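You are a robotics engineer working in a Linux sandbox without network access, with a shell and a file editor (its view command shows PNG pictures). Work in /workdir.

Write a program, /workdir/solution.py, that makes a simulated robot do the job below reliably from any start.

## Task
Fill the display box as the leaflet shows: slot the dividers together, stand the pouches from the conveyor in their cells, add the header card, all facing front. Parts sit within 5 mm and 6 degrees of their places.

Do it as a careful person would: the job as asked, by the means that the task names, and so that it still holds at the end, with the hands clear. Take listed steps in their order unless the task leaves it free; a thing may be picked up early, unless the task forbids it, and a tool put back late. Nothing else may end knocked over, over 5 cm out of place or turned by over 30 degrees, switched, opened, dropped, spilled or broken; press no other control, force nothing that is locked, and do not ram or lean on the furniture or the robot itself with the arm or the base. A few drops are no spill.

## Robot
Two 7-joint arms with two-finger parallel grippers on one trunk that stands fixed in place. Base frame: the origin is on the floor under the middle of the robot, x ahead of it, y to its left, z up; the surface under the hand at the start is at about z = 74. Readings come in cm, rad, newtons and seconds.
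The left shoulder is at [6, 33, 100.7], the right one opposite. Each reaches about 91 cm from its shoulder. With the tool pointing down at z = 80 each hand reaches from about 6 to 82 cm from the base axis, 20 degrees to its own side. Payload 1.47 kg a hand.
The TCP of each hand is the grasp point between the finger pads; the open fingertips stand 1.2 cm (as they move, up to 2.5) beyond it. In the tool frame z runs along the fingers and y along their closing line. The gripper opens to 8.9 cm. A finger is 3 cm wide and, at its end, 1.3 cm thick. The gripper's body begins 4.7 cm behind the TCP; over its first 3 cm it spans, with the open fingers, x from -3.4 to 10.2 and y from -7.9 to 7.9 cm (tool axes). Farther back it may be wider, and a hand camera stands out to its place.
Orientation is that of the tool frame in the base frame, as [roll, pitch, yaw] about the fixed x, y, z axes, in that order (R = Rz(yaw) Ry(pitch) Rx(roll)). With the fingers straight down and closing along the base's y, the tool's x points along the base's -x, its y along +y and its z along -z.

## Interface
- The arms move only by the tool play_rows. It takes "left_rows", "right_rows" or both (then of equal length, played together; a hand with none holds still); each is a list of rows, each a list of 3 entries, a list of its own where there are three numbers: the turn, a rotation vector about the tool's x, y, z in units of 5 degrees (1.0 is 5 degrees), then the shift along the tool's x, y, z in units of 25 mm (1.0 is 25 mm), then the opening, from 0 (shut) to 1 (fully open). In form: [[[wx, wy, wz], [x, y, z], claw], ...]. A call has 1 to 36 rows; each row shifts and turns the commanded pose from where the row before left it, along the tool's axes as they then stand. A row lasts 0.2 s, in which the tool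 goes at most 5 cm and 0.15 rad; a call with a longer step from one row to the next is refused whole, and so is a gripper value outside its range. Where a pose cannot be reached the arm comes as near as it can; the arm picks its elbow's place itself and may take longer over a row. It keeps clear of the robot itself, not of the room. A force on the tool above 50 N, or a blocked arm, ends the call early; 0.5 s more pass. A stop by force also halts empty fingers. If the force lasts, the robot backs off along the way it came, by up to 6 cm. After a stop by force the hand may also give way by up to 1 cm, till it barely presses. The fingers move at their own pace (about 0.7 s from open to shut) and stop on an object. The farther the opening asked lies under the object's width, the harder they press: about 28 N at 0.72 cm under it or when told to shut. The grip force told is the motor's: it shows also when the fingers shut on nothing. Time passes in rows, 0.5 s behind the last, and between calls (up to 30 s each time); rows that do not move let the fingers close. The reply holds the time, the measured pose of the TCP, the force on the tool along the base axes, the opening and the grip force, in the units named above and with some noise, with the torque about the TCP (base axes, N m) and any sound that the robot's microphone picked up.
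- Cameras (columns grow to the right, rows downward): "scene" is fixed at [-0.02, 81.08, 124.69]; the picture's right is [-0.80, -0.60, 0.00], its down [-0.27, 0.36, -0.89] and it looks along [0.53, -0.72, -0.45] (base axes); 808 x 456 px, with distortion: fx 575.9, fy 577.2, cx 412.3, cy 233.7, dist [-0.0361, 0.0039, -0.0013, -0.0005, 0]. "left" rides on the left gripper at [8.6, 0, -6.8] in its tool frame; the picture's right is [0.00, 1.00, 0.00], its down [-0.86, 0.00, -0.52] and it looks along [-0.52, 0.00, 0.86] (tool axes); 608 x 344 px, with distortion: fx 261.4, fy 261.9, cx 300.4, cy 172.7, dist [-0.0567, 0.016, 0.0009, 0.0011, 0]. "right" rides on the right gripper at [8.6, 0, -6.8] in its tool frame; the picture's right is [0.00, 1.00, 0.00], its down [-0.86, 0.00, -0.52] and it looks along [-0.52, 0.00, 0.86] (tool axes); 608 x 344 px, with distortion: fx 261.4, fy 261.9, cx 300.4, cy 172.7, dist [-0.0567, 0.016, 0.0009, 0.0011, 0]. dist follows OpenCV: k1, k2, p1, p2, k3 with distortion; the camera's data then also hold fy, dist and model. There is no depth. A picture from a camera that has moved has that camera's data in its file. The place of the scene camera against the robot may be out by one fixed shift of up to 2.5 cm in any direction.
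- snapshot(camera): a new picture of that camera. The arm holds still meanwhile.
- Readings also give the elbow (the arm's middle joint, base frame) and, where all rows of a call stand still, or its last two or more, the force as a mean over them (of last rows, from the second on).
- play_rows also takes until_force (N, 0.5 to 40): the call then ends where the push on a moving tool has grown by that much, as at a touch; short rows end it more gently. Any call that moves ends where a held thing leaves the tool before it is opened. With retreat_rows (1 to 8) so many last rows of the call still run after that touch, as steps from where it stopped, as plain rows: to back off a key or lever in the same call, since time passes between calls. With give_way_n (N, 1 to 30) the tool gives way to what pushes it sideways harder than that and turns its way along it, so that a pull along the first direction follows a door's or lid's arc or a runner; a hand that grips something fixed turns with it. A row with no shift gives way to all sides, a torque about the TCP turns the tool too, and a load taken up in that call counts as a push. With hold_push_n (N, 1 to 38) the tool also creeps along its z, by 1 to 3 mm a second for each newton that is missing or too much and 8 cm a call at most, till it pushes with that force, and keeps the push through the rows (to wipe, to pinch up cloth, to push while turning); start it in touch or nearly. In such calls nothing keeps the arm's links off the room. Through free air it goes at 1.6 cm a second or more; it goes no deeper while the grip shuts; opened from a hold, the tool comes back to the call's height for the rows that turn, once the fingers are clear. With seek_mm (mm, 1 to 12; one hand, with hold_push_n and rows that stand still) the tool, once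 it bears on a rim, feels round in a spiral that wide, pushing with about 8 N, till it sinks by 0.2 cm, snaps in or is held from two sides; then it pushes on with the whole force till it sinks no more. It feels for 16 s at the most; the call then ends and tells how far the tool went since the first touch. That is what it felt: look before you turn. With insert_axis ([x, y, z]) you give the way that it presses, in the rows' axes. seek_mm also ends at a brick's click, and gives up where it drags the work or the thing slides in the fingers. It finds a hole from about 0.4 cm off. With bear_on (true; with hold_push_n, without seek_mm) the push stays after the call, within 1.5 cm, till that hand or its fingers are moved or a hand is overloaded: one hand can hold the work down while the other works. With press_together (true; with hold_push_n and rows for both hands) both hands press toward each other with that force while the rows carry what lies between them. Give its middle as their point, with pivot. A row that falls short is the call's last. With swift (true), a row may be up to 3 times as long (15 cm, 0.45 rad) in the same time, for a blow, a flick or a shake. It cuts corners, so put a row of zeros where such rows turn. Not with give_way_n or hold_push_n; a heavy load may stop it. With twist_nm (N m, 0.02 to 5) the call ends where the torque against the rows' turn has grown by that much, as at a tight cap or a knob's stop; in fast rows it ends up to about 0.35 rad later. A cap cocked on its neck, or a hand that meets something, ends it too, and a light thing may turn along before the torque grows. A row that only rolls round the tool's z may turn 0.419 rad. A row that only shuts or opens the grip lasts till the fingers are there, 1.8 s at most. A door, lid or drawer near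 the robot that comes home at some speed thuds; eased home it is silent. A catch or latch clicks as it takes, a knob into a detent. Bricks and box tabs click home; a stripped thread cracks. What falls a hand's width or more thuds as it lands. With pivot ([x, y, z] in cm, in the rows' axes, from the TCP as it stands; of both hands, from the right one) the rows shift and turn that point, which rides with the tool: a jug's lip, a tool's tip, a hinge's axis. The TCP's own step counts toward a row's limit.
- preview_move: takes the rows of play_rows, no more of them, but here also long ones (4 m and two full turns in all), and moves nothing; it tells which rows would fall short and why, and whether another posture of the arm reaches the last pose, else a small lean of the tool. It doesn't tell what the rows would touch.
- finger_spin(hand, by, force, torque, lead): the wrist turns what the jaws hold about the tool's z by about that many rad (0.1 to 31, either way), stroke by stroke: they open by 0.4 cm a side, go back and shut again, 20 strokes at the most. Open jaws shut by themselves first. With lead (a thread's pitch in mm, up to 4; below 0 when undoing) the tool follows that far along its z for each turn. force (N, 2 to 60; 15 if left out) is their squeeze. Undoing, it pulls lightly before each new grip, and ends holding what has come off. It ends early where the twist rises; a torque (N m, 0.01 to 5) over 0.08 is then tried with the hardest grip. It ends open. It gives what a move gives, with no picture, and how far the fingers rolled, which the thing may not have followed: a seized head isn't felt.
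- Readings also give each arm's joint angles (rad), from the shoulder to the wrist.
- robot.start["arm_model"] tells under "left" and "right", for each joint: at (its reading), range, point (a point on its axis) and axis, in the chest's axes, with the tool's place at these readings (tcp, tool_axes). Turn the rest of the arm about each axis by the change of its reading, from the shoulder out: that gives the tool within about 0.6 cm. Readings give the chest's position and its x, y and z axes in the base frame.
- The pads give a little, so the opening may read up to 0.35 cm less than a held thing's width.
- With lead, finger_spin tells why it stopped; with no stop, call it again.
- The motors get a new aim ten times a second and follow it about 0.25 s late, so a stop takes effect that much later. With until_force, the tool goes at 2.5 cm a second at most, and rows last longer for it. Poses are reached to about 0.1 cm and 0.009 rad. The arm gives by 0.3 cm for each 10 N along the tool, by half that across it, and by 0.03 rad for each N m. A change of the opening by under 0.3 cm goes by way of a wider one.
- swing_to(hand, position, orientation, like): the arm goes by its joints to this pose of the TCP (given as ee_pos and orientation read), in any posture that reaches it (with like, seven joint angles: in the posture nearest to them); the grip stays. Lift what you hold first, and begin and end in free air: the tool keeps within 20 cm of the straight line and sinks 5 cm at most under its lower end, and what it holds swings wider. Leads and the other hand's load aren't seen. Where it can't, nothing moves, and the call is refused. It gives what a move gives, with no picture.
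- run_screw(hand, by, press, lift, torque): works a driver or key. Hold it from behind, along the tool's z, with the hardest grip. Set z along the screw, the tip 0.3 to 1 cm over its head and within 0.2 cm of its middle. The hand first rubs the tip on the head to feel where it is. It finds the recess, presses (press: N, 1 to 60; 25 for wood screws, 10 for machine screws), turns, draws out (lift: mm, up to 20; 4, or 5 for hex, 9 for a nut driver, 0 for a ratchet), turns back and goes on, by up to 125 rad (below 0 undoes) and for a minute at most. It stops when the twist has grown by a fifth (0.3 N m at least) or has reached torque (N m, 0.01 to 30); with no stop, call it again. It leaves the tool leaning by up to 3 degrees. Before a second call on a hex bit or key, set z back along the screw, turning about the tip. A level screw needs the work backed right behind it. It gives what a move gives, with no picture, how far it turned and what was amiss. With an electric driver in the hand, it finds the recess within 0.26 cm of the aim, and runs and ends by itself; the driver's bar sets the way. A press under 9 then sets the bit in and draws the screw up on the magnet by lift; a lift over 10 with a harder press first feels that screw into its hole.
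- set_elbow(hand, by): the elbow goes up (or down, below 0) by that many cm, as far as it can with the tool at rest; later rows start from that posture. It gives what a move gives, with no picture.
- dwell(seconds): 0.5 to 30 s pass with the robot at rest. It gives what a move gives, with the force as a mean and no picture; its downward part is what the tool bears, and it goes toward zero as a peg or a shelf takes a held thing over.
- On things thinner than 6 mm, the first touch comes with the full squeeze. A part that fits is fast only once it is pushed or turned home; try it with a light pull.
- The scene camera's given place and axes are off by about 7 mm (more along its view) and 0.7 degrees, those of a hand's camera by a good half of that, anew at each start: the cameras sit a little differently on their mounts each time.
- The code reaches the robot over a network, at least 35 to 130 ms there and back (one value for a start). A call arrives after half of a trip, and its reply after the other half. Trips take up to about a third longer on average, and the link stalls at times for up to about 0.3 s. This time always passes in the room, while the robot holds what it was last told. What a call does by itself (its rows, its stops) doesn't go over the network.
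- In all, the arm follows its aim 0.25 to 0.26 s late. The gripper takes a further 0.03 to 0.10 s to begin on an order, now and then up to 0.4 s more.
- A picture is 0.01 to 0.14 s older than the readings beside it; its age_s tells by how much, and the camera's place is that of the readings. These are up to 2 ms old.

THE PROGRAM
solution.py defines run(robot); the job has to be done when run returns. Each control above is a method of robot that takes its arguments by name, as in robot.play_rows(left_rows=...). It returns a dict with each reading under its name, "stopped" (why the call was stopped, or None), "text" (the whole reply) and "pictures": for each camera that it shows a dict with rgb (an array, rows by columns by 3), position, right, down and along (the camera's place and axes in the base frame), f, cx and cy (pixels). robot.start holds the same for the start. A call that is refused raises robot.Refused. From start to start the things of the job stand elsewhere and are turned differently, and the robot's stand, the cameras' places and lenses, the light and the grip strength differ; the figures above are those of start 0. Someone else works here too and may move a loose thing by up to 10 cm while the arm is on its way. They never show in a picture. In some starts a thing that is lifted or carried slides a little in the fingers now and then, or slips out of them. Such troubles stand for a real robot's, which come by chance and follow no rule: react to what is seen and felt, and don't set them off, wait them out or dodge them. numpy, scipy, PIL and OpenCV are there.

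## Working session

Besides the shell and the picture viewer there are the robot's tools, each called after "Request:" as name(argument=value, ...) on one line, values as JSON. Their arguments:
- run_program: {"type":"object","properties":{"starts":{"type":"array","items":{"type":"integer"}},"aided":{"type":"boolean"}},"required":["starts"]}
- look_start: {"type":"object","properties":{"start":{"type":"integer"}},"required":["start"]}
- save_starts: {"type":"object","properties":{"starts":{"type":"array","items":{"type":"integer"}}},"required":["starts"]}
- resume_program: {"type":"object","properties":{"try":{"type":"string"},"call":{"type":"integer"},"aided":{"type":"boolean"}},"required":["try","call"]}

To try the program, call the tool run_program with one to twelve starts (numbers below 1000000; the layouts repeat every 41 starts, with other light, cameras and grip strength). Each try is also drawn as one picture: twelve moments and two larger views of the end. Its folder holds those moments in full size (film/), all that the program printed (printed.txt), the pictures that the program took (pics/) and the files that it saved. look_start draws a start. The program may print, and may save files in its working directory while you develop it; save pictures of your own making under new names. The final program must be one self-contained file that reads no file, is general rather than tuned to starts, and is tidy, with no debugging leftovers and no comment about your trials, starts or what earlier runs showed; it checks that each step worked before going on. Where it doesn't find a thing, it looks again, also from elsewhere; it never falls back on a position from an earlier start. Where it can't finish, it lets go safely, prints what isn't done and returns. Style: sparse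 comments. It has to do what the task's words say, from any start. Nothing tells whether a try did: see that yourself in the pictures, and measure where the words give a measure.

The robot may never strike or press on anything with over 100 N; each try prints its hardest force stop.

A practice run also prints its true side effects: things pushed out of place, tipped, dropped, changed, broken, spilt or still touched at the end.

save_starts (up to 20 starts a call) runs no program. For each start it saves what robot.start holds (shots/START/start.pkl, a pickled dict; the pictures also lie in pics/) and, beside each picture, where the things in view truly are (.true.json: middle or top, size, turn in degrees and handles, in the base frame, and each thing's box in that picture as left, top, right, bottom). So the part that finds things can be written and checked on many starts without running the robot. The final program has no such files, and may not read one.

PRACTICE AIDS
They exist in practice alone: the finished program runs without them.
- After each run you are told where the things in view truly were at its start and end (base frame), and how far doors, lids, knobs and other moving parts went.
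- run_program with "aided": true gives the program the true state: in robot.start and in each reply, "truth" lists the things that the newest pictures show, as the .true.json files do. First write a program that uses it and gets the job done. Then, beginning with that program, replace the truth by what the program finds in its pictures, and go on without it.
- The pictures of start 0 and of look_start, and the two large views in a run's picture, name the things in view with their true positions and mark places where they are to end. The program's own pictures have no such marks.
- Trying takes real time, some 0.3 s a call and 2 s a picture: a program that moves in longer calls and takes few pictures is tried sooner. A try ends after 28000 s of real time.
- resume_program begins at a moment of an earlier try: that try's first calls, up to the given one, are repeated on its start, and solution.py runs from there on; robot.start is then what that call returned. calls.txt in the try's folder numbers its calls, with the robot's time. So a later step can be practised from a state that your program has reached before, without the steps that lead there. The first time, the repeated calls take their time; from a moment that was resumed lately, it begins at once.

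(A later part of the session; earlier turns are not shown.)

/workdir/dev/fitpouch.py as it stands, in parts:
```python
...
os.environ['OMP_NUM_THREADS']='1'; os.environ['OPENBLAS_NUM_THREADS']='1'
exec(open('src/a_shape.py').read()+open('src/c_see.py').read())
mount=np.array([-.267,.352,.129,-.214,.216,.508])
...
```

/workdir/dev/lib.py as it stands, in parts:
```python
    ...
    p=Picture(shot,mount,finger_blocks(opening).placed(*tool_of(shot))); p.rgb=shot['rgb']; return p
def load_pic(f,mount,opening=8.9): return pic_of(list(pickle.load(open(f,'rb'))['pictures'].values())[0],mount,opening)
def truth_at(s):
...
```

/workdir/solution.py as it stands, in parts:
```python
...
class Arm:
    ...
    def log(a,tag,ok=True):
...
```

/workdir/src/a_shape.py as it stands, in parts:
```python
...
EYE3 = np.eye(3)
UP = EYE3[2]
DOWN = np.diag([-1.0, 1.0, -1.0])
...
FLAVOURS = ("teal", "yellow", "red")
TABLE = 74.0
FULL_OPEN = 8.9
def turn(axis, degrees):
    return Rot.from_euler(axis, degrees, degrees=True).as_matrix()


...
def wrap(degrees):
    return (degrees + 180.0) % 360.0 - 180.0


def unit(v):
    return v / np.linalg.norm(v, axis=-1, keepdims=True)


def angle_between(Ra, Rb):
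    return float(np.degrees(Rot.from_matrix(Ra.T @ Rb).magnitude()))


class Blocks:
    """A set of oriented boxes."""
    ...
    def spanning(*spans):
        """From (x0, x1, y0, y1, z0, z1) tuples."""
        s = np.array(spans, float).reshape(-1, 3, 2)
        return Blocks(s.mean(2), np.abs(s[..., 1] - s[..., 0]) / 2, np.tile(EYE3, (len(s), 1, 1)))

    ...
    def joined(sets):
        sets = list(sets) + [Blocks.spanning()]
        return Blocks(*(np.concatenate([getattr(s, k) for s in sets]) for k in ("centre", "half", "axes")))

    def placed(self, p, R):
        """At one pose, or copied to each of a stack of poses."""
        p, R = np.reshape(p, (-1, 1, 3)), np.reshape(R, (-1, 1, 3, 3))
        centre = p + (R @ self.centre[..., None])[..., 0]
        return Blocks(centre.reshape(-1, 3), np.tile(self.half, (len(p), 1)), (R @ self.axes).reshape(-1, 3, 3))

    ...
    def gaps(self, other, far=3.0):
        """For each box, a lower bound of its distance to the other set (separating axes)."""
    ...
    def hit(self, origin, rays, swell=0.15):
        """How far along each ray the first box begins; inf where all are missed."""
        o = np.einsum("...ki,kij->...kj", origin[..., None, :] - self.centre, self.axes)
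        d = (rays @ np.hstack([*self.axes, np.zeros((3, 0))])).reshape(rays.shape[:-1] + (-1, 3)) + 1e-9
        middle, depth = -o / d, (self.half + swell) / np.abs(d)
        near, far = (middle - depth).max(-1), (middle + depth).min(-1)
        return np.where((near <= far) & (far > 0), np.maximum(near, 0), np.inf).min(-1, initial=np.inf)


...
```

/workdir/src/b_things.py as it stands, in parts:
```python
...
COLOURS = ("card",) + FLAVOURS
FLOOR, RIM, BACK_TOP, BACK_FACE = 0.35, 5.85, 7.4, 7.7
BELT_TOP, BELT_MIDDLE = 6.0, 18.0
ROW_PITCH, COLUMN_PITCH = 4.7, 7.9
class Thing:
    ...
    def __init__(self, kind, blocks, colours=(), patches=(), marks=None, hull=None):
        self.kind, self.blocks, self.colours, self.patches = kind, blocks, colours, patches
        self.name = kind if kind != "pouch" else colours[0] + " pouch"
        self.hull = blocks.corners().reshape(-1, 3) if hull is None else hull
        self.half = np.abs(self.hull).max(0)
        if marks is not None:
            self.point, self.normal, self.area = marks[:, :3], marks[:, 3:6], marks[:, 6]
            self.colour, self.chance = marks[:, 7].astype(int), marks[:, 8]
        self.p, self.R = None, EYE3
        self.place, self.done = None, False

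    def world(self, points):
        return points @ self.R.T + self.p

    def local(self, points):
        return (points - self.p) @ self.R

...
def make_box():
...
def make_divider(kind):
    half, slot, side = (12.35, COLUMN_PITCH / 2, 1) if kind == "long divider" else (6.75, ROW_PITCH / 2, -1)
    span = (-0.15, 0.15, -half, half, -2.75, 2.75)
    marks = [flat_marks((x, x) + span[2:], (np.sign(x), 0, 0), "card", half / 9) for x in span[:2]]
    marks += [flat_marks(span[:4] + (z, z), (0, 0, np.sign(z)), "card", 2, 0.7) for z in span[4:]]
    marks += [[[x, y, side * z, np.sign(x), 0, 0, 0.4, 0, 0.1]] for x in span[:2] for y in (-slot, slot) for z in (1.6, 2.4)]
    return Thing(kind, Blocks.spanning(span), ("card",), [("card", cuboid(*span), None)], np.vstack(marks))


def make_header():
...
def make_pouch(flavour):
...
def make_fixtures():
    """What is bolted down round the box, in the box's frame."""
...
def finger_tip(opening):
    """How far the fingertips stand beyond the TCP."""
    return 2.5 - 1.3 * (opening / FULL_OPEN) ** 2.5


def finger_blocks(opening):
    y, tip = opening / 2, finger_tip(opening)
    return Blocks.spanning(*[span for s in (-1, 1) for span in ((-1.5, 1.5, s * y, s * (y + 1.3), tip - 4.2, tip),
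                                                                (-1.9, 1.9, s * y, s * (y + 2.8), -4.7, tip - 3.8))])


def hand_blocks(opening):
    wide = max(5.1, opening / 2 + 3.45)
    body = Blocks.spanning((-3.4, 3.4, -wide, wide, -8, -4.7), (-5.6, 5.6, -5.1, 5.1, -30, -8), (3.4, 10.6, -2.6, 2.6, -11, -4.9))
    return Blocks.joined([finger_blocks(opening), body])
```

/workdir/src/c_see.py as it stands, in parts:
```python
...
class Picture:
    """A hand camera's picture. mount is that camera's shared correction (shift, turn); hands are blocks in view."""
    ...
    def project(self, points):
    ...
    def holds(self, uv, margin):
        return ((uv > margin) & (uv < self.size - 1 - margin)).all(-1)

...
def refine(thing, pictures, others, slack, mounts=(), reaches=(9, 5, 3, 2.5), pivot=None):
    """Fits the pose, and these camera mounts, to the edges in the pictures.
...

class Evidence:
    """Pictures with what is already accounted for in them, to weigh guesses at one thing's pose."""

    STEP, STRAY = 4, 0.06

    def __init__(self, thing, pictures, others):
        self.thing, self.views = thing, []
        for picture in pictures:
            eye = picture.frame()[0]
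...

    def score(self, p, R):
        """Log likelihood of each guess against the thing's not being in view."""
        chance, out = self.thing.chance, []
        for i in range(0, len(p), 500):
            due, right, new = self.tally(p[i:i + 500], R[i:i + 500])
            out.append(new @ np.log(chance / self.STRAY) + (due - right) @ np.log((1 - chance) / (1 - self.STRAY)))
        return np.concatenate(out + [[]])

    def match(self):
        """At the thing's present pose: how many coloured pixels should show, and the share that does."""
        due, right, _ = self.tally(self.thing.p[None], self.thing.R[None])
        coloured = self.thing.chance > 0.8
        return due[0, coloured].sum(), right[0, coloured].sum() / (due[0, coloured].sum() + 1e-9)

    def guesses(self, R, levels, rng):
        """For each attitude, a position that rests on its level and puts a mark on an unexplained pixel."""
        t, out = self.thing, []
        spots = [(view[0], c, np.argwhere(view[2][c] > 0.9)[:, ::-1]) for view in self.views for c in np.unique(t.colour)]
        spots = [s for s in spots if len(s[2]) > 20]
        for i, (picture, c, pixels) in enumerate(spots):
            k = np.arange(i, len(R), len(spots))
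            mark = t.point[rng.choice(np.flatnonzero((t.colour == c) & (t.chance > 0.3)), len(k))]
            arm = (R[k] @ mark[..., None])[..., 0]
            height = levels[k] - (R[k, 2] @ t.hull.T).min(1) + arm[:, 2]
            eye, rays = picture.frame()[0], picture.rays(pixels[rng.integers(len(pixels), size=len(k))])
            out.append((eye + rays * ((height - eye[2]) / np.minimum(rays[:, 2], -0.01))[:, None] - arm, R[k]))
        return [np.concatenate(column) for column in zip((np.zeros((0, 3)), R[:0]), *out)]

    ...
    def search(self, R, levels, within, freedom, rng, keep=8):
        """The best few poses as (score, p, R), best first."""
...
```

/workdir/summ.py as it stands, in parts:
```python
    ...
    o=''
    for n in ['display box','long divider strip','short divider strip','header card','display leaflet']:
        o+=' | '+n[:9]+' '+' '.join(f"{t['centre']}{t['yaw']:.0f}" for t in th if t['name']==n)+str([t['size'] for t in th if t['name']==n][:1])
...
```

```bash
cd /workdir && python3 - <<'E'
s=open('src/c_see.py').read()
a=s.index('class Evidence'); b=s.index('    def score(')
s=s[:a]+'''def agreement(thing, pictures, others):
    """How many coloured pixels the thing should show at its pose, and the share of them that is there."""
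    coloured = thing.chance > 0.8
    points, normals = thing.world(thing.point[coloured]), thing.normal[coloured] @ thing.R.T
    screens = Blocks.joined(t.solid() for t in others)
    due = right = 0.0
    for picture in pictures:
        eye, uv = picture.frame()[0], picture.project(points)
        distance, rays = np.linalg.norm(points - eye, axis=1), unit(points - eye)
        shown = picture.holds(uv, 2) & (np.minimum(screens.hit(eye, rays), picture.hands.hit(eye, rays)) > distance - 0.6)
        pixels = shown * thing.area[coloured] * np.maximum(-(rays * normals).sum(1), 0) * picture.focal.prod() / distance ** 2
        u, v = np.clip(uv + 0.5, 0, picture.size - 1).astype(int).T
        due, right = due + pixels.sum(), right + pixels @ picture.mask[thing.colour[coloured], v, u]
    return due, right / (due + 1e-9)


class Evidence:
    """Pictures with what is already accounted for in them, to weigh guesses at one thing's pose."""

    STEP, STRAY = 4, 0.06

    def __init__(self, thing, pictures, others):
        self.thing, self.views = thing, []
        for picture in pictures:
            eye = picture.frame()[0]
            grid = np.mgrid[:picture.size[0]:self.STEP, :picture.size[1]:self.STEP].T + (self.STEP - 1) / 2
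            rays = picture.rays(grid)
            depth = picture.hands.hit(eye, rays)
            covered = np.zeros((len(COLOURS),) + depth.shape, np.float32)
            for other in others:
                near = rays @ unit(other.p - eye) > 1 - other.radius ** 2 / np.sum((other.p - eye) ** 2)
                near |= np.linalg.norm(other.p - eye) < other.radius
                begins = np.full(depth.shape, np.inf)
                begins[near] = other.solid().hit(eye, rays[near], 0.25)
                depth = np.minimum(depth, begins)
                covered[[COLOURS.index(c) for c in other.colours]] += np.isfinite(begins)
            covered = covered.repeat(self.STEP, 1).repeat(self.STEP, 2)[:, :picture.size[1], :picture.size[0]]
            self.views.append((picture, depth, picture.mask * (covered == 0)))

'''+s[b:]
a=s.index('    def score('); b=s.index('    def guesses(')
s=s[:a]+'''    def score(self, p, R):
        """Log likelihood of each guess against the thing's not being in view."""
        t, total = self.thing, np.zeros(len(p))
        gain, loss = np.log(t.chance / self.STRAY), np.log((1 - t.chance) / (1 - self.STRAY))
        for k in np.array_split(np.arange(len(p)), len(p) // 200 + 1):
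            points, normals = p[k, None] + t.point @ R[k].transpose(0, 2, 1), t.normal @ R[k].transpose(0, 2, 1)
            for picture, depth, fresh in self.views:
                away = picture.frame()[0] - points
                distance, facing = np.sqrt(np.einsum("ijk,ijk->ij", away, away)), np.einsum("ijk,ijk->ij", away, normals)
                uv = picture.project(points)
                u, v = np.clip(uv + 0.5, 0, picture.size - 1).astype(int).transpose(2, 0, 1)
                shown = picture.holds(uv, 1) & (facing > 0) & (distance < depth[v // self.STEP, u // self.STEP] + 0.9)
                pixels = shown * t.area * facing * picture.focal.prod() / distance ** 3
                total[k] += (pixels * (fresh[t.colour, v, u] * gain + (1 - picture.mask[t.colour, v, u]) * loss)).sum(1)
        return total

'''+s[b:]
s=s.replace("return ((uv > margin) & (uv < self.size - 1 - margin)).all(-1)","u, v = uv[..., 0], uv[..., 1]\n        return (u > margin) & (v > margin) & (u < self.size[0] - 1 - margin) & (v < self.size[1] - 1 - margin)")
open('src/c_see.py','w').write(s)
s=open('src/b_things.py').read()
s=s.replace("        self.half = np.abs(self.hull).max(0)\n","        self.half = np.abs(self.hull).max(0)\n        self.radius = np.linalg.norm(self.half) + 0.5\n")
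s=s.replace("self.place, self.done = None, False","self.place, self.done, self.doubt = None, False, None")
open('src/b_things.py','w').write(s)
s=open('src/a_shape.py').read()
s=s.replace('.reshape(rays.shape[:-1] + (-1, 3))','.reshape(rays.shape[:-1] + self.half.shape)')
open('src/a_shape.py','w').write(s)
E
cat > src/d_arm.py <<'E'
# A pose is [x, y, z, yaw, tilt, lean]: fingers down, turned by yaw, tilted about the closing line, leant across it.
def attitude(poses):
    poses = np.asarray(poses, float)
    angles = np.stack([poses[..., -3], -poses[..., -1], 180 + poses[..., -2]], -1)
    return Rot.from_euler("ZXY", angles, degrees=True).as_matrix()


def raised(pose, height):
    return pose + [0, 0, height, 0, 0, 0]


def backed(pose, distance):
    return pose - np.r_[attitude(pose)[:, 2] * distance, 0, 0, 0]


def between(a, b, step, spin):
    """Poses from a, not included, to b."""
    n = int(max(1, np.ceil(np.linalg.norm(b[:3] - a[:3]) / step), np.ceil(np.abs(b[3:] - a[3:]).sum() / spin)))
    return a + (b - a) * np.arange(1, n + 1)[:, None] / n


class Arm:
    def __init__(self, robot, name):
        self.robot, self.name, self.last = robot, name, robot.start
        self.side = 1 if name == "left" else -1
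        self.opening, self.mount, self.load = FULL_OPEN, np.zeros(6), None
        model = robot.start["arm_model"][name]
        shoulder, elbow, wrist = (np.array(model["point"][k]) for k in (0, 3, 5))
        hand, along = model["tcp"] - wrist, unit(np.array(model["tool_axes"][2]))
        self.shoulder = shoulder + robot.start["chest position"]
        self.upper, self.fore = np.linalg.norm(elbow - shoulder), np.linalg.norm(wrist - elbow)
        self.crank = np.arccos(abs(unit(wrist - elbow) @ model["axis"][4]))
        self.hand_length, self.hand_offset = hand @ along, np.linalg.norm(np.cross(hand, along))
        p, R = self.frame()
        self.camera = (robot.start["pictures"][name]["position"] - p) @ R
        self.aim = self.poses(p, R)
        self.aim[3] += 360 * np.round((self.roll() - self.posture(self.aim)[1]) / 360)

    def read(self, key):
        return np.array(self.last[f"{self.name}_{key}"], float)

    def roll(self):
        return self.side * np.degrees(self.read("joint angles")[6])

    def frame(self):
        return self.read("ee_pos"), Rot.from_euler("xyz", self.read("orientation")).as_matrix()

    def bearing(self, p):
        return np.degrees(np.arctan2(p[..., 1] - self.shoulder[1], p[..., 0] - self.shoulder[0]))

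    def poses(self, p, R, near=None):
        """As poses, with the yaw that the wrist's range allows, or the one nearest to near."""
        yaw, lean, tilt = Rot.from_matrix(R @ DOWN).as_euler("ZXY", degrees=True).T
        near = self.bearing(p) + 180 if near is None else near
        return np.concatenate([p, np.stack([near + wrap(yaw - near), tilt, -lean], -1)], -1)

    def measured(self):
        return self.poses(*self.frame(), self.aim[3])

    def posture(self, poses):
        """With the elbow up: the reach left over, the wrist's roll and its bend."""
        def dot(a, b):
            return (a * b).sum(-1, keepdims=True)

        R = attitude(poses)
        x, z = R[..., 0], R[..., 2]
        forearm = base = poses[..., :3] - self.hand_length * z - self.shoulder
        for _ in range(3):
            out = unit(forearm - z * dot(forearm, z))
            line = base - self.hand_offset * out
            span, line = np.sqrt(dot(line, line)), unit(line)
            cosine = (span ** 2 + self.fore ** 2 - self.upper ** 2) / (2 * span * self.fore)
            dip = np.arccos(np.clip(cosine, -1, 1)) + self.crank
            forearm = np.cos(dip) * line - np.sin(dip) * unit(UP - line * line[..., 2:])
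        roll = np.degrees(np.arctan2(dot(np.cross(x, out), z), dot(x, out)))[..., 0]
        level = poses[..., 3] - 180 - self.bearing(poses)
        bend = np.degrees(np.arccos(np.clip(dot(forearm, z), -1, 1)))[..., 0]
        return self.upper + self.fore - span[..., 0], level + wrap(roll - level), bend

    def strain(self, poses):
        """Below 0 where the arm can take the pose; below -3 where it does so with ease."""
        spare, roll, bend = self.posture(poses)
        return np.max([1.5 - spare, (np.abs(roll) - 160) / 6, (22 - bend) / 6, (bend - 150) / 6], axis=0)

    def play(self, poses, **options):
        """One call. Steers by what was measured; false if it was stopped or fell short."""
        rows = []
        for a, b in zip([self.aim, *poses], poses):
            R = attitude(a)
            rows.append([(Rot.from_matrix(R.T @ attitude(b)).as_rotvec(degrees=True) / 5).tolist(),
                         ((b - a)[:3] @ R / 2.5).tolist(), self.opening / FULL_OPEN])
        self.last = self.robot.play_rows(**{f"{self.name}_rows": rows}, **options)
        off = self.measured() - poses[-1]
        off[3] = wrap(off[3])
        arrived = not self.last["stopped"] and np.abs(off[:3]).max() < 0.9 and np.abs(off[3:]).max() < 2.5
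        if arrived:
            self.aim = poses[-1] + 0.6 * off
        else:
            self.aim = self.poses(*self.frame())
            self.aim[3] += 360 * np.round((self.roll() - self.posture(self.aim)[1]) / 360)
        return arrived

    def move(self, *goals, step=4.0, spin=8.0, **options):
        """Along straight legs, with a still row at each corner."""
        poses = [pose for a, b in zip([self.aim, *goals], goals) for pose in (*between(a, b, step, spin), b)][:-1]
        return all(self.play(poses[i:i + 36], **options) and not self.has_lost() for i in range(0, len(poses), 36))

    def settle(self, goal, within=0.08):
        for _ in range(3):
            off = np.abs(self.measured() - goal)
            if off[:3].max() < within and off[3:].max() < within * 4:
                break
            self.move(goal)

    def grip(self, opening):
        self.opening = opening
        self.play([self.aim])
        return float(self.read("width"))

    def has_lost(self):
        return self.load is not None and (self.read("width") < 0.1 or "left the tool" in str(self.last["stopped"]))

    def solid(self):
        return hand_blocks(float(self.read("width"))).placed(*self.frame())
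E
cat > src/e_plan.py <<'E'
MARGIN = 1.3


def clearance(blocks, poses, obstacles):
    poses = np.reshape(poses, (-1, 6))
    return blocks.placed(poses[:, :3], attitude(poses)).gaps(obstacles, 2.0).reshape(len(poses), -1).min(1)


def route(arm, start, end, blocks, obstacles, fall=None):
    """The corners of a short, free way of up to three legs, or None. fall(poses) makes a load's height count."""
    ends = np.array([start, end])
    room, strain = clearance(blocks, ends, obstacles), max(0, arm.strain(ends).max() + 0.3)

    def free(poses):
        away = np.linalg.norm(poses[:, None, :3] - ends[:, :3], axis=2)
        needed = np.minimum(MARGIN, (room + 0.15 * away).min(1) - 0.05)
        ok = arm.strain(poses) <= strain
        if ok.any():
            ok[ok] = clearance(blocks, poses[ok], obstacles) >= needed[ok]
        return ok

    low, high = ends.min(0), ends.max(0)
    spots = [*ends[:, :2], *itertools.product([*np.linspace(low[0] - 6, high[0] + 2, 5), *ends[:, 0]],
                                              np.linspace(low[1] - 8, high[1] + 8, 7))]
    levels = [low[2], *(high[2] + np.array([0, 1.5, 3, 5.5, 8, 12.5, 18]))]
    nodes = np.array([[*xy, z, *angles] for xy in spots for z in levels for angles in ends[:, 3:]])
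    nodes = np.vstack([ends, nodes[free(nodes)]])
    cost = np.linalg.norm(nodes[:, None, :3] - nodes[:, :3], axis=2)
    if fall is not None:
        cost *= 1 + 0.25 * np.mean([fall(nodes[:, None, :3] * s + nodes[:, :3] * (1 - s)) for s in np.arange(0.1, 1, 0.2)], 0)
    cost += 0.02 * np.abs(nodes[:, None, 3:] - nodes[:, 3:]).sum(2) + 2 * (1 - np.eye(len(nodes)))
    checked = {(k, k) for k in range(len(nodes))}
    for _ in range(900):
        total = cost[0][:, None] + cost + cost[:, 1]
        i, j = np.unravel_index(total.argmin(), total.shape)
        if np.isinf(total[i, j]):
            break
        legs = [(0, i), (j, 1), (i, j)]
        for a, b in legs:
            if (a, b) not in checked and not free(between(nodes[a], nodes[b], 1.2, 5)).all():
                cost[a, b] = cost[b, a] = np.inf
                break
            checked.add((a, b))
        else:
            return [nodes[k] for k in dict.fromkeys((i, j, 1)) if k]
    return None


def viewpoints(arm, thing, distances, obstacles, screens, unlike, rng):
    """Poses from which the arm's camera shows the thing well, and not as the pictures in unlike do: (merit, pose)."""
    n = 700
    R = attitude(np.c_[rng.uniform(0, 360, n), rng.uniform(-28, 30, n), np.zeros(n)])
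    sight = unit(np.c_[np.full(n, -0.35), rng.uniform(-0.7, 0.7, n), np.ones(n)]) * rng.uniform(*distances, (n, 1))
    poses = arm.poses(thing.p - (R @ (arm.camera + sight)[..., None])[..., 0], R)
    poses = poses[arm.strain(poses) < -0.5]
    if len(poses):
        poses = poses[clearance(hand_blocks(arm.opening), poses, obstacles) > MARGIN + 0.3]
    if not len(poses):
        return []
    R = attitude(poses)
    eyes = poses[:, :3] + R @ arm.camera
    k = rng.permutation(len(thing.point))[:48]
    rays = thing.world(thing.point[k]) - eyes[:, None]
    distance, rays = np.linalg.norm(rays, axis=2), unit(rays)
    q = rays @ R
    framed = (q[..., 0] < -0.02 * q[..., 2]) & (q[..., 0] > -0.78 * q[..., 2]) & (np.abs(q[..., 1]) < q[..., 2] - 0.4 * q[..., 0])
    shown = framed & (screens.hit(eyes[:, None], rays) > distance - 0.9)
    size = shown * thing.area[k] * np.maximum(-(rays * (thing.normal[k] @ thing.R.T)).sum(2), 0) / distance
    merit = np.log(size.sum(1) + 1e-3) + 4 * framed.mean(1) - 0.15 * np.maximum(arm.strain(poses) + 3, 0)
    merit -= 0.01 * np.linalg.norm(poses[:, :3] - arm.aim[:3], axis=1) + 0.002 * np.abs(poses[:, 3:] - arm.aim[3:]).sum(1)
    for picture in unlike:
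        merit -= 2 * np.exp(-(1 - unit(eyes - thing.p) @ unit(picture.frame()[0] - thing.p)) / 0.15)
    return [(merit[k], poses[k]) for k in np.argsort(-merit)[:5]]


class Grasp:
    """The tool's pose in a part's own frame, with the openings to come and go with and the width it then holds."""

    def __init__(self, p, R, openings, width, cost):
        self.p, self.R, self.openings, self.width, self.cost = p, R, openings, width, cost

    def pose(self, arm, p, R):
        return arm.poses(p + R @ self.p, R @ self.R)


def top_pinches(thing):
    """The fingers on both faces, over the middle of the top edge."""
    pouch = thing.kind == "pouch"
    for yaw, tilt in itertools.product((90, 270), range(-35, 36, 5)):
        R = attitude([yaw, tilt, 0])
        depth = (1.8 if pouch else 2.1) - np.sin(np.radians(abs(tilt)))
        p = (thing.half[2] - depth / 2) * UP + R[:, 2] * (depth / 2 / -R[2, 2] - finger_tip(0))
        yield Grasp(p, R, (3.5, 2.2) if pouch else (2.0, 1.4), 0.3, 0.06 * abs(tilt))
E
cat > src/f_job.py <<'E'
class Stuck(Exception):
    """The job can't go on."""


STANDING = np.array([1.0, 1.0, 0.03, 0.3, 0.3, 12.0])
RACKED = np.array([0.6, 0.6, 0.05, 0.3, 3.0, 2.0])
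ANYHOW = np.array([0.6, 0.6, 0.6, 6.0, 6.0, 6.0])
CALIBRATION_POSES = [(0, -3, 18, 90, 0), (0, 8, 21, 90, 5), (-2, 0, 23, 180, 22), (0, -8, 21, 270, 5), (0, 3, 18, 270, 0)]


class Workplace:
    """What stands where, and the arms that go and look."""

    def __init__(self, robot):
        self.robot, self.rng = robot, np.random.default_rng(0)
        self.arms = [Arm(robot, "left"), Arm(robot, "right")]
        self.arm = None
        self.box, self.fixtures = make_box(), make_fixtures()
        self.cards = [make_divider(kind) for kind in ("long divider", "short divider") for _ in range(2)] + [make_header()]
        self.pouches = [make_pouch(flavour) for flavour in FLAVOURS for _ in range(3)]
        self.unsurveyed = Blocks.spanning((10.5, 25.5, -62, 52, 0, 17), (4, 8, 17, 44, 0, 19), (-7, 7, 17, 44, 0, 6.5),
                                          (-5, 5, -35, -19, 0, 6.5))
        self.strayed = []

    def others(self, thing=None):
        return [t for t in (self.box, *self.fixtures, *self.cards, *self.pouches) if t is not thing and t.p is not None]

    def obstacles(self, arm, but=None):
        sets = [t.solid() for t in self.others(but)] + [a.solid() for a in self.arms if a is not arm]
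        if self.box.p is not None:
            sets.append(self.unsurveyed.placed(self.box.p, self.box.R))
        return Blocks.joined(sets)

    def picture_of(self, arm, shot):
        fingers = finger_blocks(float(arm.read("width"))).placed(*arm.frame())
        return Picture(shot, arm.mount, Blocks.joined([fingers] + [a.solid() for a in self.arms if a is not arm]))

    def snap(self, arm):
        """A new picture; pouches that it doesn't show where they should be are noted."""
        picture = self.picture_of(arm, self.robot.snapshot(camera=arm.name)["pictures"][arm.name])
        for pouch in self.pouches:
            if pouch.p is not None and pouch is not arm.load and pouch not in self.strayed:
                due, share = agreement(pouch, [picture], self.others(pouch))
                if due > 500 and share < 0.45:
                    self.strayed.append(pouch)
        return picture

    def travel(self, arm, goal):
        """Takes the empty hand to the goal."""
        for _ in range(3):
            if abs(arm.roll() - arm.posture(arm.aim)[1]) > 14 and clearance(hand_blocks(arm.opening), arm.aim, self.obstacles(arm)) > 1:
                arm.last = self.robot.set_elbow(hand=arm.name, by=30 if arm.read("elbow")[2] > arm.shoulder[2] - 10 else 50)
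            blocks = Blocks.joined([hand_blocks(arm.opening), finger_blocks(float(arm.read("width")))])
            corners = route(arm, arm.aim, goal, blocks, self.obstacles(arm))
            if corners is None:
                return False
            if arm.move(*corners):
                return True
        return False

    def park(self, arm):
        rest = np.array([36, arm.side * 56, 110, 180 + arm.side * 30, 0, 0], float)
        if np.linalg.norm(arm.aim[:3] - rest[:3]) > 3 and not self.travel(arm, rest):
            raise Stuck(f"the {arm.name} arm can't get out of the way")

    def use(self, arm):
        if arm is not self.arm:
            self.park(self.arms[arm is self.arms[0]])
            self.arm = arm

    def look(self, thing, unlike=(), distances=None, arms=None):
        """Goes where the thing shows well and takes a picture. Gives a list with that picture, if any."""
        distances = distances or (19, 17 + 1.5 * thing.radius)
        screens = Blocks.joined(t.solid() for t in self.others(thing))
        options = []
        for arm in arms or self.arms:
            obstacles = Blocks.joined([screens, thing.solid(), self.unsurveyed.placed(self.box.p, self.box.R)])
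            options += [(merit - 0.5 * (arm is not self.arm), pose, arm)
                        for merit, pose in viewpoints(arm, thing, distances, obstacles, screens, unlike, self.rng)]
        for _, pose, arm in sorted(options, key=lambda option: -option[0]):
            self.use(arm)
            if self.travel(arm, pose):
                return [self.snap(arm)]
        return []

    def find_box(self):
        pictures = [self.picture_of(arm, self.robot.start["pictures"][arm.name]) for arm in self.arms]
        lookouts = [(arm, [x, arm.side * y, 114, 180, 30, 0]) for x, y in ((38, 22), (50, 35)) for arm in self.arms]
        while True:
            R = turn("z", self.rng.uniform(-40, 40, 3000))
            found = Evidence(self.box, pictures, []).search(
                R, np.full(len(R), TABLE), lambda p: np.hypot(p[:, 0] - 45, p[:, 1]) < 45, [1.5, 1.5, 0, 0, 0, 8], self.rng)
            if found:
                _, self.box.p, self.box.R = found[0]
                due, share = agreement(self.box, pictures, [])
                if due > 6000 and share > 0.9:
                    return self.fit_box(pictures, [2, 2, 0.02, 0.01, 0.01, 5])
            self.box.p = None
            if not lookouts:
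                raise Stuck("the box is not in sight")
            arm, pose = lookouts.pop(0)
            self.travel(arm, np.array(pose, float))
            pictures.append(self.snap(arm))

    def fit_box(self, pictures, slack, **options):
        share = refine(self.box, pictures, [t for t in self.others(self.box) if t not in self.fixtures], slack, **options)
        for fixture in self.fixtures:
            fixture.p, fixture.R = self.box.p, self.box.R
        return share

    def calibrate(self, arm):
        """Pictures of the box from all round, which tell how this camera sits on its mount."""
        self.use(arm)
        arm.opening, pictures = FULL_OPEN, []
        for x, y, z, yaw, tilt in CALIBRATION_POSES[::arm.side]:
            pose = arm.poses(self.box.world(np.array([x, y, z])), self.box.R @ attitude([yaw, tilt, 0]))
            while arm.strain(pose) > -1.5 and pose[0] > 25:
                pose[:2] += unit(arm.shoulder[:2] - pose[:2])
            if self.travel(arm, pose):
                pictures.append(self.snap(arm))
        return pictures

    def survey(self):
        """Finds the box, the cameras' corrections and every part."""
        self.find_box()
        stations = {self.arms[1]: [(18, -12), (18, -40), (0, -27)], self.arms[0]: [(18, 13), (18, 38), (-1, 30)]}
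        boxed, pictures = [], []
        for arm in stations:
            boxed += self.calibrate(arm)
            share = self.fit_box(boxed, [1, 1, 0.03, 0.01, 0.01, 2], mounts=[a.mount for a in self.arms], reaches=(14, 8, 4, 2.5, 2.5))
            if share < 0.6:
                raise Stuck("the box can't be measured")
            pictures += self.scan(stations[arm], [], [arm])
        pictures += [boxed[k] for k in (1, 3, -4, -2)]
        for _ in range(3):
            for thing in self.cards[::-1][:1] + self.cards[:4] + self.pouches:
                if thing.p is None:
                    self.find_delivered(thing, pictures)
            missing = [t for t in self.cards + self.pouches if t.p is None]
            if not missing:
                self.unsurveyed = Blocks.spanning()
                return
            for arm in stations:
                pictures += self.scan(stations[arm], pictures, [arm])
        raise Stuck(f"a {missing[0].name} is not in sight")

    def scan(self, spots, unlike, arms=None):
        """A wide picture of each spot (x, y in the box's frame)."""
        probe, pictures = make_pouch("red"), []
        for x, y in spots:
            probe.p = self.box.world(np.array([x, y, 5.5 + BELT_TOP * (x > 12)]))
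            probe.R = turn("y", 60)
            pictures += self.look(probe, unlike, (30, 36), arms)
        return pictures

    def find_delivered(self, thing, pictures):
        """Finds a pouch that stands on the belt, or a card that stands in a rack."""
        def within(p):
            x, y = self.box.local(p)[:, :2].T
            return (np.abs(x - BELT_MIDDLE) < 7) & (np.abs(y) < 70) if pouch else (np.abs(x) < 11) & (np.abs(np.abs(y) - 35) < 17)

        pouch, n = thing.kind == "pouch", 2500
        R = self.box.R @ turn("z", self.rng.uniform(-180, 180, n) if pouch else self.rng.normal(0, 2, n))
        level = self.box.p[2] + (BELT_TOP if pouch else 0.8)
        freedom = [1, 1, 0, 0, 0, 30] if pouch else [0.8, 1.5, 0, 0, 0, 2]
        evidence = Evidence(thing, pictures, self.others(thing))
        for _, thing.p, thing.R in evidence.search(R, np.full(n, level), within, freedom, self.rng, keep=5)[:2]:
            if self.confirm(thing, pictures, STANDING if pouch else RACKED, evidence):
                return
        thing.p = None

    def confirm(self, thing, pictures, slack, evidence=None):
        """Fits a pose that is about right, turns a pouch round if its print says so, and tells whether all agrees."""
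        others = self.others(thing)
        edges = refine(thing, pictures, others, slack)
        if evidence and thing.kind == "pouch":
            ways = np.array([thing.R, thing.R @ turn("z", 180)])
            thing.R = ways[evidence.score(np.array([thing.p] * 2), ways).argmax()]
        due, share = agreement(thing, pictures, others)
        return due > 150 and share > 0.7 and edges > 0.4

    def locate(self, thing):
        """Looks closely at where the part should be, and searches if it isn't there. Gives the pictures."""
        before = thing.p, thing.R
        if thing in self.strayed:
            self.strayed.remove(thing)
        pictures = self.look(thing)
        if pictures and thing.R[2, 2] > 0.995:
            evidence = Evidence(thing, pictures, self.others(thing))
            if self.confirm(thing, pictures, STANDING if thing.kind == "pouch" else RACKED, evidence):
                return pictures
        thing.p, thing.R = before
        return self.hunt(thing, pictures)

    def hunt(self, thing, pictures):
        raise Stuck(f"a {thing.name} is not in sight")
E
cat > src/g_job.py <<'E'
class Job(Workplace):
    def assign(self):
        """Gives each part its place in the box's frame, and the order of the leaflet."""
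        def across(thing):
            return self.box.local(thing.p)

        longs, shorts = (sorted(self.cards[k:k + 2], key=lambda t: across(t)[0]) for k in (0, 2))
        for k, sign in enumerate((1, -1)):
            longs[k].place = np.array([sign * ROW_PITCH / 2, 0, FLOOR + 2.75]), EYE3
            shorts[k].place = np.array([0, sign * COLUMN_PITCH / 2, FLOOR + 2.75]), turn("z", 90)
        rows = [[], [], []]
        for column, flavour in enumerate(FLAVOURS):
            same = sorted((t for t in self.pouches if flavour in t.colours), key=lambda t: -across(t)[1])
            for row, pouch in enumerate(same):
                pouch.place = np.array([(1 - row) * ROW_PITCH, (1 - column) * COLUMN_PITCH, FLOOR + 5.5]), EYE3
                rows[row].append(pouch)
        header = self.cards[4]
        header.place = np.array([BACK_FACE - 0.25, 0, FLOOR + 9]), EYE3
        return longs + shorts + [t for row in rows for t in sorted(row, key=lambda t: abs(across(t)[1]))] + [header]

    def goals(self, thing):
        """The part's place in the base frame; a divider may go either way round."""
        p, R = self.box.world(thing.place[0]), self.box.R @ thing.place[1]
        return [(p, R), (p, R @ turn("z", 180))] if "divider" in thing.kind else [(p, R)]

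    def in_place(self, thing, within):
        return any(np.linalg.norm(thing.p - p) < within and angle_between(thing.R, R) < 11 * within for p, R in self.goals(thing))

    def plan(self, thing, grasps, goals, drop):
        """The easiest (arm, grasp, goal, opening to come with, opening to go with); drop is the last way down."""
        fixed = Blocks.joined(t.solid() for t in self.others(thing))
        options = []
        for arm, grasp, goal in itertools.product(self.arms, grasps, range(len(goals))):
            take, put = grasp.pose(arm, thing.p, thing.R), grasp.pose(arm, *goals[goal])
            strain = arm.strain(np.array([take, backed(take, 4), raised(take, 3), put, raised(put, drop + 2)]))
            if strain.max() < 0 and max(attitude(take)[2, 2], attitude(put)[2, 2]) < -0.45:
                cost = grasp.cost + 0.5 * np.maximum(strain + 3, 0).sum() + 0.003 * np.abs(take - put)[3:].sum()
                options.append((cost + 0.5 * (arm is not self.arm), arm, grasp, goal, take, put))
        for _, arm, grasp, goal, take, put in sorted(options, key=lambda option: option[0]):
            fits = [[w for w in grasp.openings if clearance(hand_blocks(w), [backed(pose, d) for d in (0, 2, 4)], fixed).min() > 0.2]
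                    for pose in (take, put)]
            if fits[0] and fits[1]:
                return arm, grasp, goal, fits[0][0], max(fits[1][-1], min(fits[1][0], grasp.width + 1.9))
        return None

    def take(self, thing, pictures, arm, grasp, opening):
        """Comes up to the part, looks once more and grips it."""
        self.use(arm)
        arm.opening = opening
        planned = grasp.pose(arm, thing.p, thing.R)
        if not self.travel(arm, backed(planned, 4)):
            return False
        upright = thing.R[2, 2] > 0.995
        slack = ANYHOW if not upright else STANDING * 0.4 if thing.kind == "pouch" else RACKED
        before, close = (thing.p, thing.R), self.snap(arm)
        if thing in self.strayed or not self.confirm(thing, pictures + [close], slack):
            thing.p, thing.R = before
            return False
        pose = grasp.pose(arm, thing.p, thing.R)
        if np.abs(pose - planned)[:3].max() > 1.2 or not arm.move(backed(pose, 3), pose, step=0.6, until_force=5):
            arm.move(backed(arm.aim, 3))
            return False
        arm.settle(pose, 0.12)
        width = arm.grip(0)
        if not grasp.width * 0.35 < width < grasp.width + 0.9:
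            self.let_go(arm, opening)
            return False
        p, R = arm.frame()
        offset = (thing.p - p) @ R
        shift = offset + grasp.p @ grasp.R
        arm.load, self.hold = thing, (offset - [0, shift[1], 0], grasp.R.T)
        return True

    def let_go(self, arm, opening):
        arm.load = None
        arm.grip(opening)
        arm.move(backed(arm.aim, 4.5), step=1.5)

    def follow_load(self, arm):
        p, R = arm.frame()
        arm.load.p, arm.load.R = p + R @ self.hold[0], R @ self.hold[1]

    def holding_at(self, arm, p, R):
        """The tool's pose that has its load at this pose."""
        tool = R @ self.hold[1].T
        return arm.poses(p - tool @ self.hold[0], tool)

    def carry(self, arm, goal):
        """Lifts the load clear and takes it to the goal, low over what is beneath."""
        def fall(p):
            x, y, z = np.moveaxis(self.box.local(p - tool_above), -1, 0)
            return np.maximum(z - np.where((x > 13) | ((np.abs(x) < 8) & (np.abs(y) < 13)), BELT_TOP, 0), 0)

        thing = arm.load
        self.follow_load(arm)
        tool_above = arm.frame()[0] - [*thing.p[:2], thing.world(thing.hull)[:, 2].min()]
        load, obstacles = thing.blocks.placed(*self.hold), self.obstacles(arm, thing)
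        lifts = np.array([raised(arm.aim, h) for h in np.arange(1.5, 12, 0.5)])
        room = np.minimum(clearance(load, lifts, obstacles), MARGIN) - 0.1 * np.arange(len(lifts)) / 2
        lifted = lifts[room.argmax()]
        corners = route(arm, lifted, goal, Blocks.joined([hand_blocks(float(arm.read("width"))), load]), obstacles, fall)
        return corners is not None and arm.move(lifted, step=1) and arm.move(*corners, step=2.5)

    def lower(self, arm, seat, steps, force):
        """Down to the seat by way of these offsets, steering as it goes. Gives the height at which it was stopped."""
        for offset in steps:
            step = 0.15 if offset[2] < 0.5 else 0.5
            if not arm.move(seat + np.r_[self.box.R @ offset, 0, 0, 0], step=step, until_force=force):
                break
        return arm.measured()[2] - seat[2]

    def entry(self, thing):
        """The way into the place, as offsets in the box's frame, and the force that ends it."""
        if thing.kind == "pouch":
            return [(0, 0, z) for z in (7, 5.8, 3.5, 1.3, -0.6)], 3
        if thing.kind == "header card":
            return [(-0.5, 0, 8.6), (-0.5, 0, 7.2), (-0.4, 0, 6.3), (0.25, 0, 6.1), (0.22, 0, 4), (0.05, 0, 1.5), (0, 0, -0.5)], 8
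        return [(0, 0, z) for z in (7, 6.2, 5.4, 4.6, 3.8, 1.2, -0.5)], 10

    def insert(self, arm, goal):
        """Lowers the load into its place; where it catches on the way in, tries a little to the side."""
        thing = arm.load
        steps, force = self.entry(thing)
        for attempt, nudge in enumerate([(0, 0), (0, 0), (0, 0.15), (0, -0.15), (0.15, 0), (-0.15, 0), (0, 0.3), (0, -0.3)]):
            if attempt < 2:
                self.follow_load(arm)
                picture = self.snap(arm)
                self.fit_box([picture], [0.04, 0.04, 0.002, 0.002, 0.002, 0.1], reaches=(3, 2.5))
                if thing.kind == "pouch":
                    refine(thing, [picture], self.others(thing), [0.04, 0.2, 0.15, 1.0, 0.7, 0.7], pivot=4.6 * UP)
                    p, R = arm.frame()
                    self.hold = (thing.p - p) @ R, R.T @ thing.R
            p, R = self.goals(thing)[goal]
            seat = self.holding_at(arm, p + R @ [*nudge, 0], R)
            hover = seat + np.r_[self.box.R @ steps[0], 0, 0, 0]
            arm.settle(hover)
            height = self.lower(arm, seat, steps[1:], force)
            if arm.has_lost():
                return False
            if height < 1.5:
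                return True
            arm.move(np.r_[arm.aim[:2], hover[2], arm.aim[3:]], hover, step=1)
        return False

    def press_home(self, arm, thing, goal):
        """Presses on a divider's top edge with shut fingers; true if the edge is as low as it should be."""
        p, R = self.goals(thing)[goal]
        touch = np.r_[p + (thing.half[2] + finger_tip(0)) * UP, arm.aim[3], 0, 0]
        arm.opening = 0
        arm.move(raised(touch, 2.5), raised(touch, 1.6))
        height = self.lower(arm, touch, [(0, 0, 0.6), (0, 0, -0.8)], 8)
        arm.move(raised(touch, 3), step=1.5)
        return abs(height) < 0.3

    def fit(self, thing):
        """Gets one part into its place, whatever it takes on the way."""
        for attempt in range(8):
            pictures = self.locate(thing)
            if attempt and self.in_place(thing, 0.33 + 0.03 * attempt):
                return
            while self.strayed:
                self.locate(self.strayed[0])
            plan = self.plan(thing, list(top_pinches(thing)), self.goals(thing), self.entry(thing)[0][0][2])
            if plan is None:
                raise Stuck(f"a {thing.name} can't be reached")
            arm, grasp, goal, coming, going = plan
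            if not self.take(thing, pictures, arm, grasp, coming):
                continue
            p, R = self.goals(thing)[goal]
            hover = self.holding_at(arm, p + self.box.R @ self.entry(thing)[0][0], R)
            seated = self.carry(arm, hover) and self.insert(arm, goal)
            self.follow_load(arm)
            if not seated:
                raise Stuck(f"a {thing.name} was lost")
            self.let_go(arm, going)
            thing.p, thing.R = self.goals(thing)[goal]
            if "divider" in thing.kind:
                if self.press_home(arm, thing, goal):
                    return
                raise Stuck(f"a {thing.name} is not home")
        raise Stuck(f"a {thing.name} won't go into its place")

    def run(self):
        self.survey()
        for thing in self.assign():
            self.fit(thing)
            thing.done = True
        self.park(self.arm)


def run(robot):
    job = Job(robot)
    try:
        job.run()
    except Stuck as trouble:
        print("Stopped:", trouble)
E
cat > dev/hook.py <<'E'


# ---- development logging ----
import pickle, time as _time, traceback
np.set_printoptions(precision=2, suppress=True, linewidth=200)
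class _Spy:
    def __init__(s, robot):
        s.r = robot; s.start = robot.start; s.Refused = robot.Refused; s.truth = []; s.t = 0; s.n = 0; s.np = 0; s.hooks = []
        s.note(robot.start)
    def note(s, r):
        s.truth = r.get('truth', s.truth); s.t = r.get('time', s.t)
    def __getattr__(s, k):
        def f(**kw):
            r = getattr(s.r, k)(**kw); s.n += 1; s.note(r)
            ex = [x for x in r['text'].split('\n') if x.startswith('heard')]
            if ex: _log('HEARD', ex)
            if k == 'snapshot':
                c = kw['camera']; shot = dict(r['pictures'][c]); rgb = shot.pop('rgb'); s.np += 1
                j = _S['job']; a = j.arms[c == 'right']
                cv2.imwrite(f'p{s.np:03d}.png', rgb[:, :, ::-1])
                pickle.dump(dict(shot=shot, truth=r.get('truth'), hand=c, mount=a.mount.copy(), frame=a.frame(), width=float(a.read('width')), call=s.n,
                                 other=j.arms[c == 'left'].solid().__dict__, things=[(t.name, t.p, t.R) for t in [j.box] + j.cards + j.pouches]), open(f'p{s.np:03d}.pkl', 'wb'))
            if k == 'set_elbow': _log('elbow', kw, r[kw['hand'] + '_elbow'])
            return r
        return f
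_S = {}
def _log(*a):
    r = _S['robot']; print(f'{r.t:6.1f} c{r.n} p{r.np}', *a)
_NAMES = {'long divider': 'long', 'short divider': 'short', 'header card': 'header', 'pouch': 'mini pouch', 'box': 'display box'}
def _true(t):
    c = [u for u in _S['robot'].truth if _NAMES[t.kind] in u['name']]
    if t.p is None or not c: return None
    p = t.p + ([.4, 0, 3.7] if t.kind == 'box' else 0)
    return min(c, key=lambda u: np.linalg.norm(p - u['centre'])), p
def _cmp(t):
    if t.p is None: return f'{t.name} None'
    yaw = np.degrees(np.arctan2(t.R[1, 1], t.R[0, 1])) - 180; tilt = np.degrees(np.arccos(np.clip(t.R[2, 2], -1, 1)))
    b = _S['job'].box
    s = f'{t.name} at {b.local(t.p).round(1) if t is not b else t.p} y{wrap(yaw):.0f} t{tilt:.0f}'
    r = _true(t)
    if r: u, p = r; s += f" ERR {p - u['centre']} dy{wrap(yaw - u['yaw']):.0f} T{u['tilt']}"
    return s
def _wrap(cls, name, after):
    f = getattr(cls, name)
    def g(self, *a, **k):
        t0 = _time.process_time(); r = f(self, *a, **k); s = after(self, r, *a, **k)
        if s is not None: _log(name, s, f'[{_time.process_time() - t0:.1f}s]')
        return r
    setattr(cls, name, g)
def _play(a, r, poses, **k):
    j = np.degrees(a.read('joint angles')); sp, ro, be = a.posture(a.aim)
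    if not r and not ('until_force' in k and a.last['stopped']) or abs(a.roll() - ro) > 25:
        return f"{a.name} {'ok' if r else 'FAIL'} {a.last['stopped']} want {poses[-1]} off {a.measured() - poses[-1]} spare {sp:.1f} roll {a.roll():.0f}/{ro:.0f} bend {j[5]:.0f}/{be:.0f}"
_wrap(Arm, 'play', _play)
_wrap(Workplace, 'fit_box', lambda j, r, P, s, **k: f"{r:.2f} {_cmp(j.box)} yaw {np.degrees(np.arctan2(j.box.R[1,0],j.box.R[0,0])):.2f}" + (f" {j.arms[0].mount} {j.arms[1].mount} doubt {j.box.doubt}" if 'mounts' in k else '') if len(P) > 1 else None)
_wrap(Workplace, 'find_delivered', lambda j, r, t, P: _cmp(t))
_wrap(Workplace, 'confirm', lambda j, r, t, P, *a: None if r else f'NO {_cmp(t)} {np.round(agreement(t, P, j.others(t)), 2)}')
_wrap(Workplace, 'locate', lambda j, r, t: f'{_cmp(t)} doubt {t.doubt}')
_wrap(Workplace, 'travel', lambda j, r, a, g: None if r else f'NO {a.name} {a.aim} -> {g}')
_wrap(Workplace, 'look', lambda j, r, t, *a: None if r else f'NO {t.name}')
_wrap(Job, 'plan', lambda j, r, t, *a: r and f'{r[0].name} {r[1].pose(r[0], t.p, t.R)} open {r[3:]}')
_wrap(Job, 'take', lambda j, r, t, P, a, *x: f"{r} {_cmp(t)} w{a.read('width')} {[t.name for t in j.strayed]}")
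def _held(j, a):
    j.follow_load(a); return f"{_cmp(a.load)} w{a.read('width')}"
_wrap(Job, 'carry', lambda j, r, a, g: f'{r} {_held(j, a)}')
_wrap(Job, 'lower', lambda j, r, a, *x: f"{r:.2f} F{a.read('wrist_force')} " + (_held(j, a) if a.load else ''))
_Job_init = Job.__init__
def _init(self, robot):
    _S['job'] = self; _Job_init(self, robot)
Job.__init__ = _init
_run = run
def run(robot):
    _S['robot'] = _Spy(robot)
    try:
        _run(_S['robot'])
    except Exception:
        traceback.print_exc(file=__import__('sys').stdout)
    _log('END cpu', round(_time.process_time()))
    print(' ' * 2500)
E
cat > build.sh <<'E'
#!/bin/bash
# build.sh [extra files]: joins the sources into solution.py
cd /workdir; python3 - "$@" <<'P'
import glob,sys
s='\n\n'.join(open(f).read() for f in sorted(glob.glob('src/[a-z]_*.py')))
for f in sys.argv[1:]: s+=open(f).read()
open('solution.py','w').write(s); compile(s,'solution.py','exec')
P
E
chmod +x build.sh; ./build.sh dev/hook.py; cat > dev/t2.py <<'E'
exec(open('/workdir/dev/lib.py').read())
class R: start=pickle.load(open('shots/0/start.pkl','rb'))
for n in('left','right'):
    a=Arm(R,n); print(a.aim,a.posture(a.aim),a.roll(),np.degrees(a.read('joint angles')),a.upper,a.fore,np.degrees(a.crank),a.hand_length,a.hand_offset,a.camera)
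a=Arm(R,'left')
for f in sorted(glob.glob('runs/005_start0/v??_r.pkl')):
    a.last=pickle.load(open(f,'rb')); p=a.poses(*a.frame()); print(p,np.array(a.posture(p)),np.degrees(a.read('joint angles'))[[6,5]],a.read('elbow'))
E
python3 dev/t2.py
```

```text
[ 40.31  22.7  108.13  -0.02   0.    -0.02] (np.float64(22.120607746022323), np.float64(-163.33704609023584), array(82.34)) -156.99043586584557 [  36.33  -24.29  -15.41  120.78   -6.3    82.68 -156.99] 29.770532410422224 35.11186409178527 12.749837338860983 24.680996753190033 7.600769649780411 [ 8.67  0.05 -6.63]
[ 37.45 -11.38 107.39 360.02   0.     0.02] (np.float64(21.058766919723993), np.float64(145.4955152981656), array(80.43)) 142.09353319244417 [  47.73  -19.19  -11.    118.37   -3.72   80.62 -142.09] 29.76522131616024 35.11393170808419 12.756967427562287 24.68 7.603216424645558 [ 8.67  0.01 -6.8 ]
[36.9   4.97 98.   90.39  0.23  0.09] [ 24.39 -47.54  64.16] [-49.5   64.23] [  4.89  32.02 130.36]
[37.04  0.03 90.   89.99  0.06 -0.03] [ 24.7  -43.39  51.62] [-42.97  51.62] [ 10.46  28.81 129.93]
[37.08 12.08 90.   89.82 -0.11  0.03] [ 31.89 -56.14  50.64] [-58.1   50.71] [  4.28  33.1  130.15]
[ 36.9    5.05  96.99 134.68  -0.29   0.09] [24.76 -3.13 63.08] [-5.9  63.08] [  4.91  31.88 130.2 ]
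[ 35.06   4.93  96.04 180.11   0.23   0.03] [26.51 44.27 60.98] [39.59 61.19] [  3.22  31.71 130.14]
[ 38.03   4.93  87.9  180.23   0.    -0.21] [27.99 41.22 47.1 ] [40.51 47.1 ] [  9.12  29.84 130.16]
[ 40.01   5.05  95.96 180.05  19.71  -0.19] [29.86 56.2  43.53] [50.02 41.71] [  2.14  31.97 130.21]
[ 36.96   4.99  97.07 224.69   0.23   0.21] [24.68 87.02 63.11] [82.62 63.31] [  4.54  31.16 130.53]
[ 36.99   4.85  96.11 270.13   0.11  -0.21] [ 25.19 132.56  61.16] [127.48  61.48] [  4.53  30.64 130.29]
[ 36.96   0.01  87.92 270.18  -0.17   0.09] [ 25.43 136.74  48.12] [139.    48.13] [ 11.57  28.61 129.5 ]
[ 37.17   9.83  88.1  270.01  -0.17   0.21] [ 31.36 126.25  47.1 ] [121.52  47.33] [  5.23  30.58 130.66]
[ 36.84   5.21  96.93 179.89   0.11   0.02] [25.07 41.96 62.55] [38.1 62.8] [  4.54  31.43 129.94]
[37.03  4.97 97.09 89.99 -0.29 -0.09] [ 24.59 -47.81  63.22] [-50.19  63.31] [  5.51  31.91 130.44]
[36.9   5.03 97.   45.18  0.    0.21] [ 24.95 -92.71  62.5 ] [-94.6   62.68] [  5.31  32.37 130.53]
[40.    4.95 95.92 -0.09  0.17  0.02] [  23.28 -140.73   61.29] [-141.41   61.42] [  7.91  30.83 130.12]
[39.96  4.77 88.22 -0.21 -0.11 -0.09] [  26.35 -140.33   48.27] [-139.97   48.19] [ 10.66  29.44 129.88]
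[41.99  5.18 95.87  0.1  24.69  0.29] [  13.77 -151.71   87.71] [-150.8    87.49] [ 17.02  26.73 127.68]
[ 36.16   5.19  90.07   0.14 -14.78  -0.2 ] [  33.11 -121.55   38.63] [-124.39   37.7 ] [  4.06  32.57 130.36]
```

Request:
run_program(starts=[0], aided=true)

```text
start 0: the program ran to its end; ended at 149 s after 75 calls; force stops 0; side effects: long strip is still touched; header card is still touched; picture: runs/010_start0/film.png
truly, at the start (base frame, cm): long divider strip middle [31.5, 35.5, 77.5], turned -90.0 degrees; short divider strip middle [34.0, -22.0, 77.6], turned -90.0 degrees; long divider strip middle [37.0, 35.5, 77.5], turned -90.0 degrees; short divider strip middle [40.0, -22.0, 77.6], turned -90.0 degrees; header card middle [42.9, 35.5, 83.8], turned -90.0 degrees; mini pouch middle [55.0, 44.3, 85.5], turned -106.0 degrees; mini pouch middle [54.7, 34.6, 85.5], turned -90.0 degrees; mini pouch middle [54.8, 22.5, 85.5], turned -82.0 degrees; mini pouch middle [54.9, 12.7, 85.5], turned -87.0 degrees; mini pouch middle [53.7, 3.6, 85.5], turned 39.0 degrees; mini pouch middle [55.0, -6.5, 85.5], turned -97.0 degrees; mini pouch middle [54.8, -17.5, 85.5], turned -87.0 degrees; mini pouch middle [54.9, -29.1, 85.5], turned -87.0 degrees; mini pouch middle [53.6, -45.4, 85.5], turned -109.0 degrees; display box middle [37.4, 5.0, 77.7], turned -90.0 degrees; display leaflet middle [77.4, 0.0, 96.3], turned -90.0 degrees
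truly, at the end (base frame, cm): long divider strip middle [39.3, 5.0, 77.1], turned -90.0 degrees; short divider strip middle [34.0, -22.0, 77.6], turned -90.0 degrees; long divider strip middle [37.0, 35.5, 77.6], turned -90.0 degrees; short divider strip middle [40.0, -22.0, 77.6], turned -90.0 degrees; header card middle [43.1, 35.5, 83.8], turned -90.0 degrees; mini pouch middle [55.0, 44.3, 85.5], turned -106.0 degrees; mini pouch middle [54.7, 34.6, 85.5], turned -90.0 degrees; mini pouch middle [54.8, 22.5, 85.5], turned -82.0 degrees; mini pouch middle [53.7, 3.6, 85.5], turned 39.0 degrees; mini pouch middle [55.0, -6.5, 85.5], turned -97.0 degrees; mini pouch middle [54.8, -17.5, 85.5], turned -87.0 degrees; mini pouch middle [54.9, -29.1, 85.5], turned -87.0 degrees; mini pouch middle [53.6, -45.4, 85.5], turned -109.0 degrees; display box middle [37.3, 5.0, 77.7], turned -90.0 degrees
```

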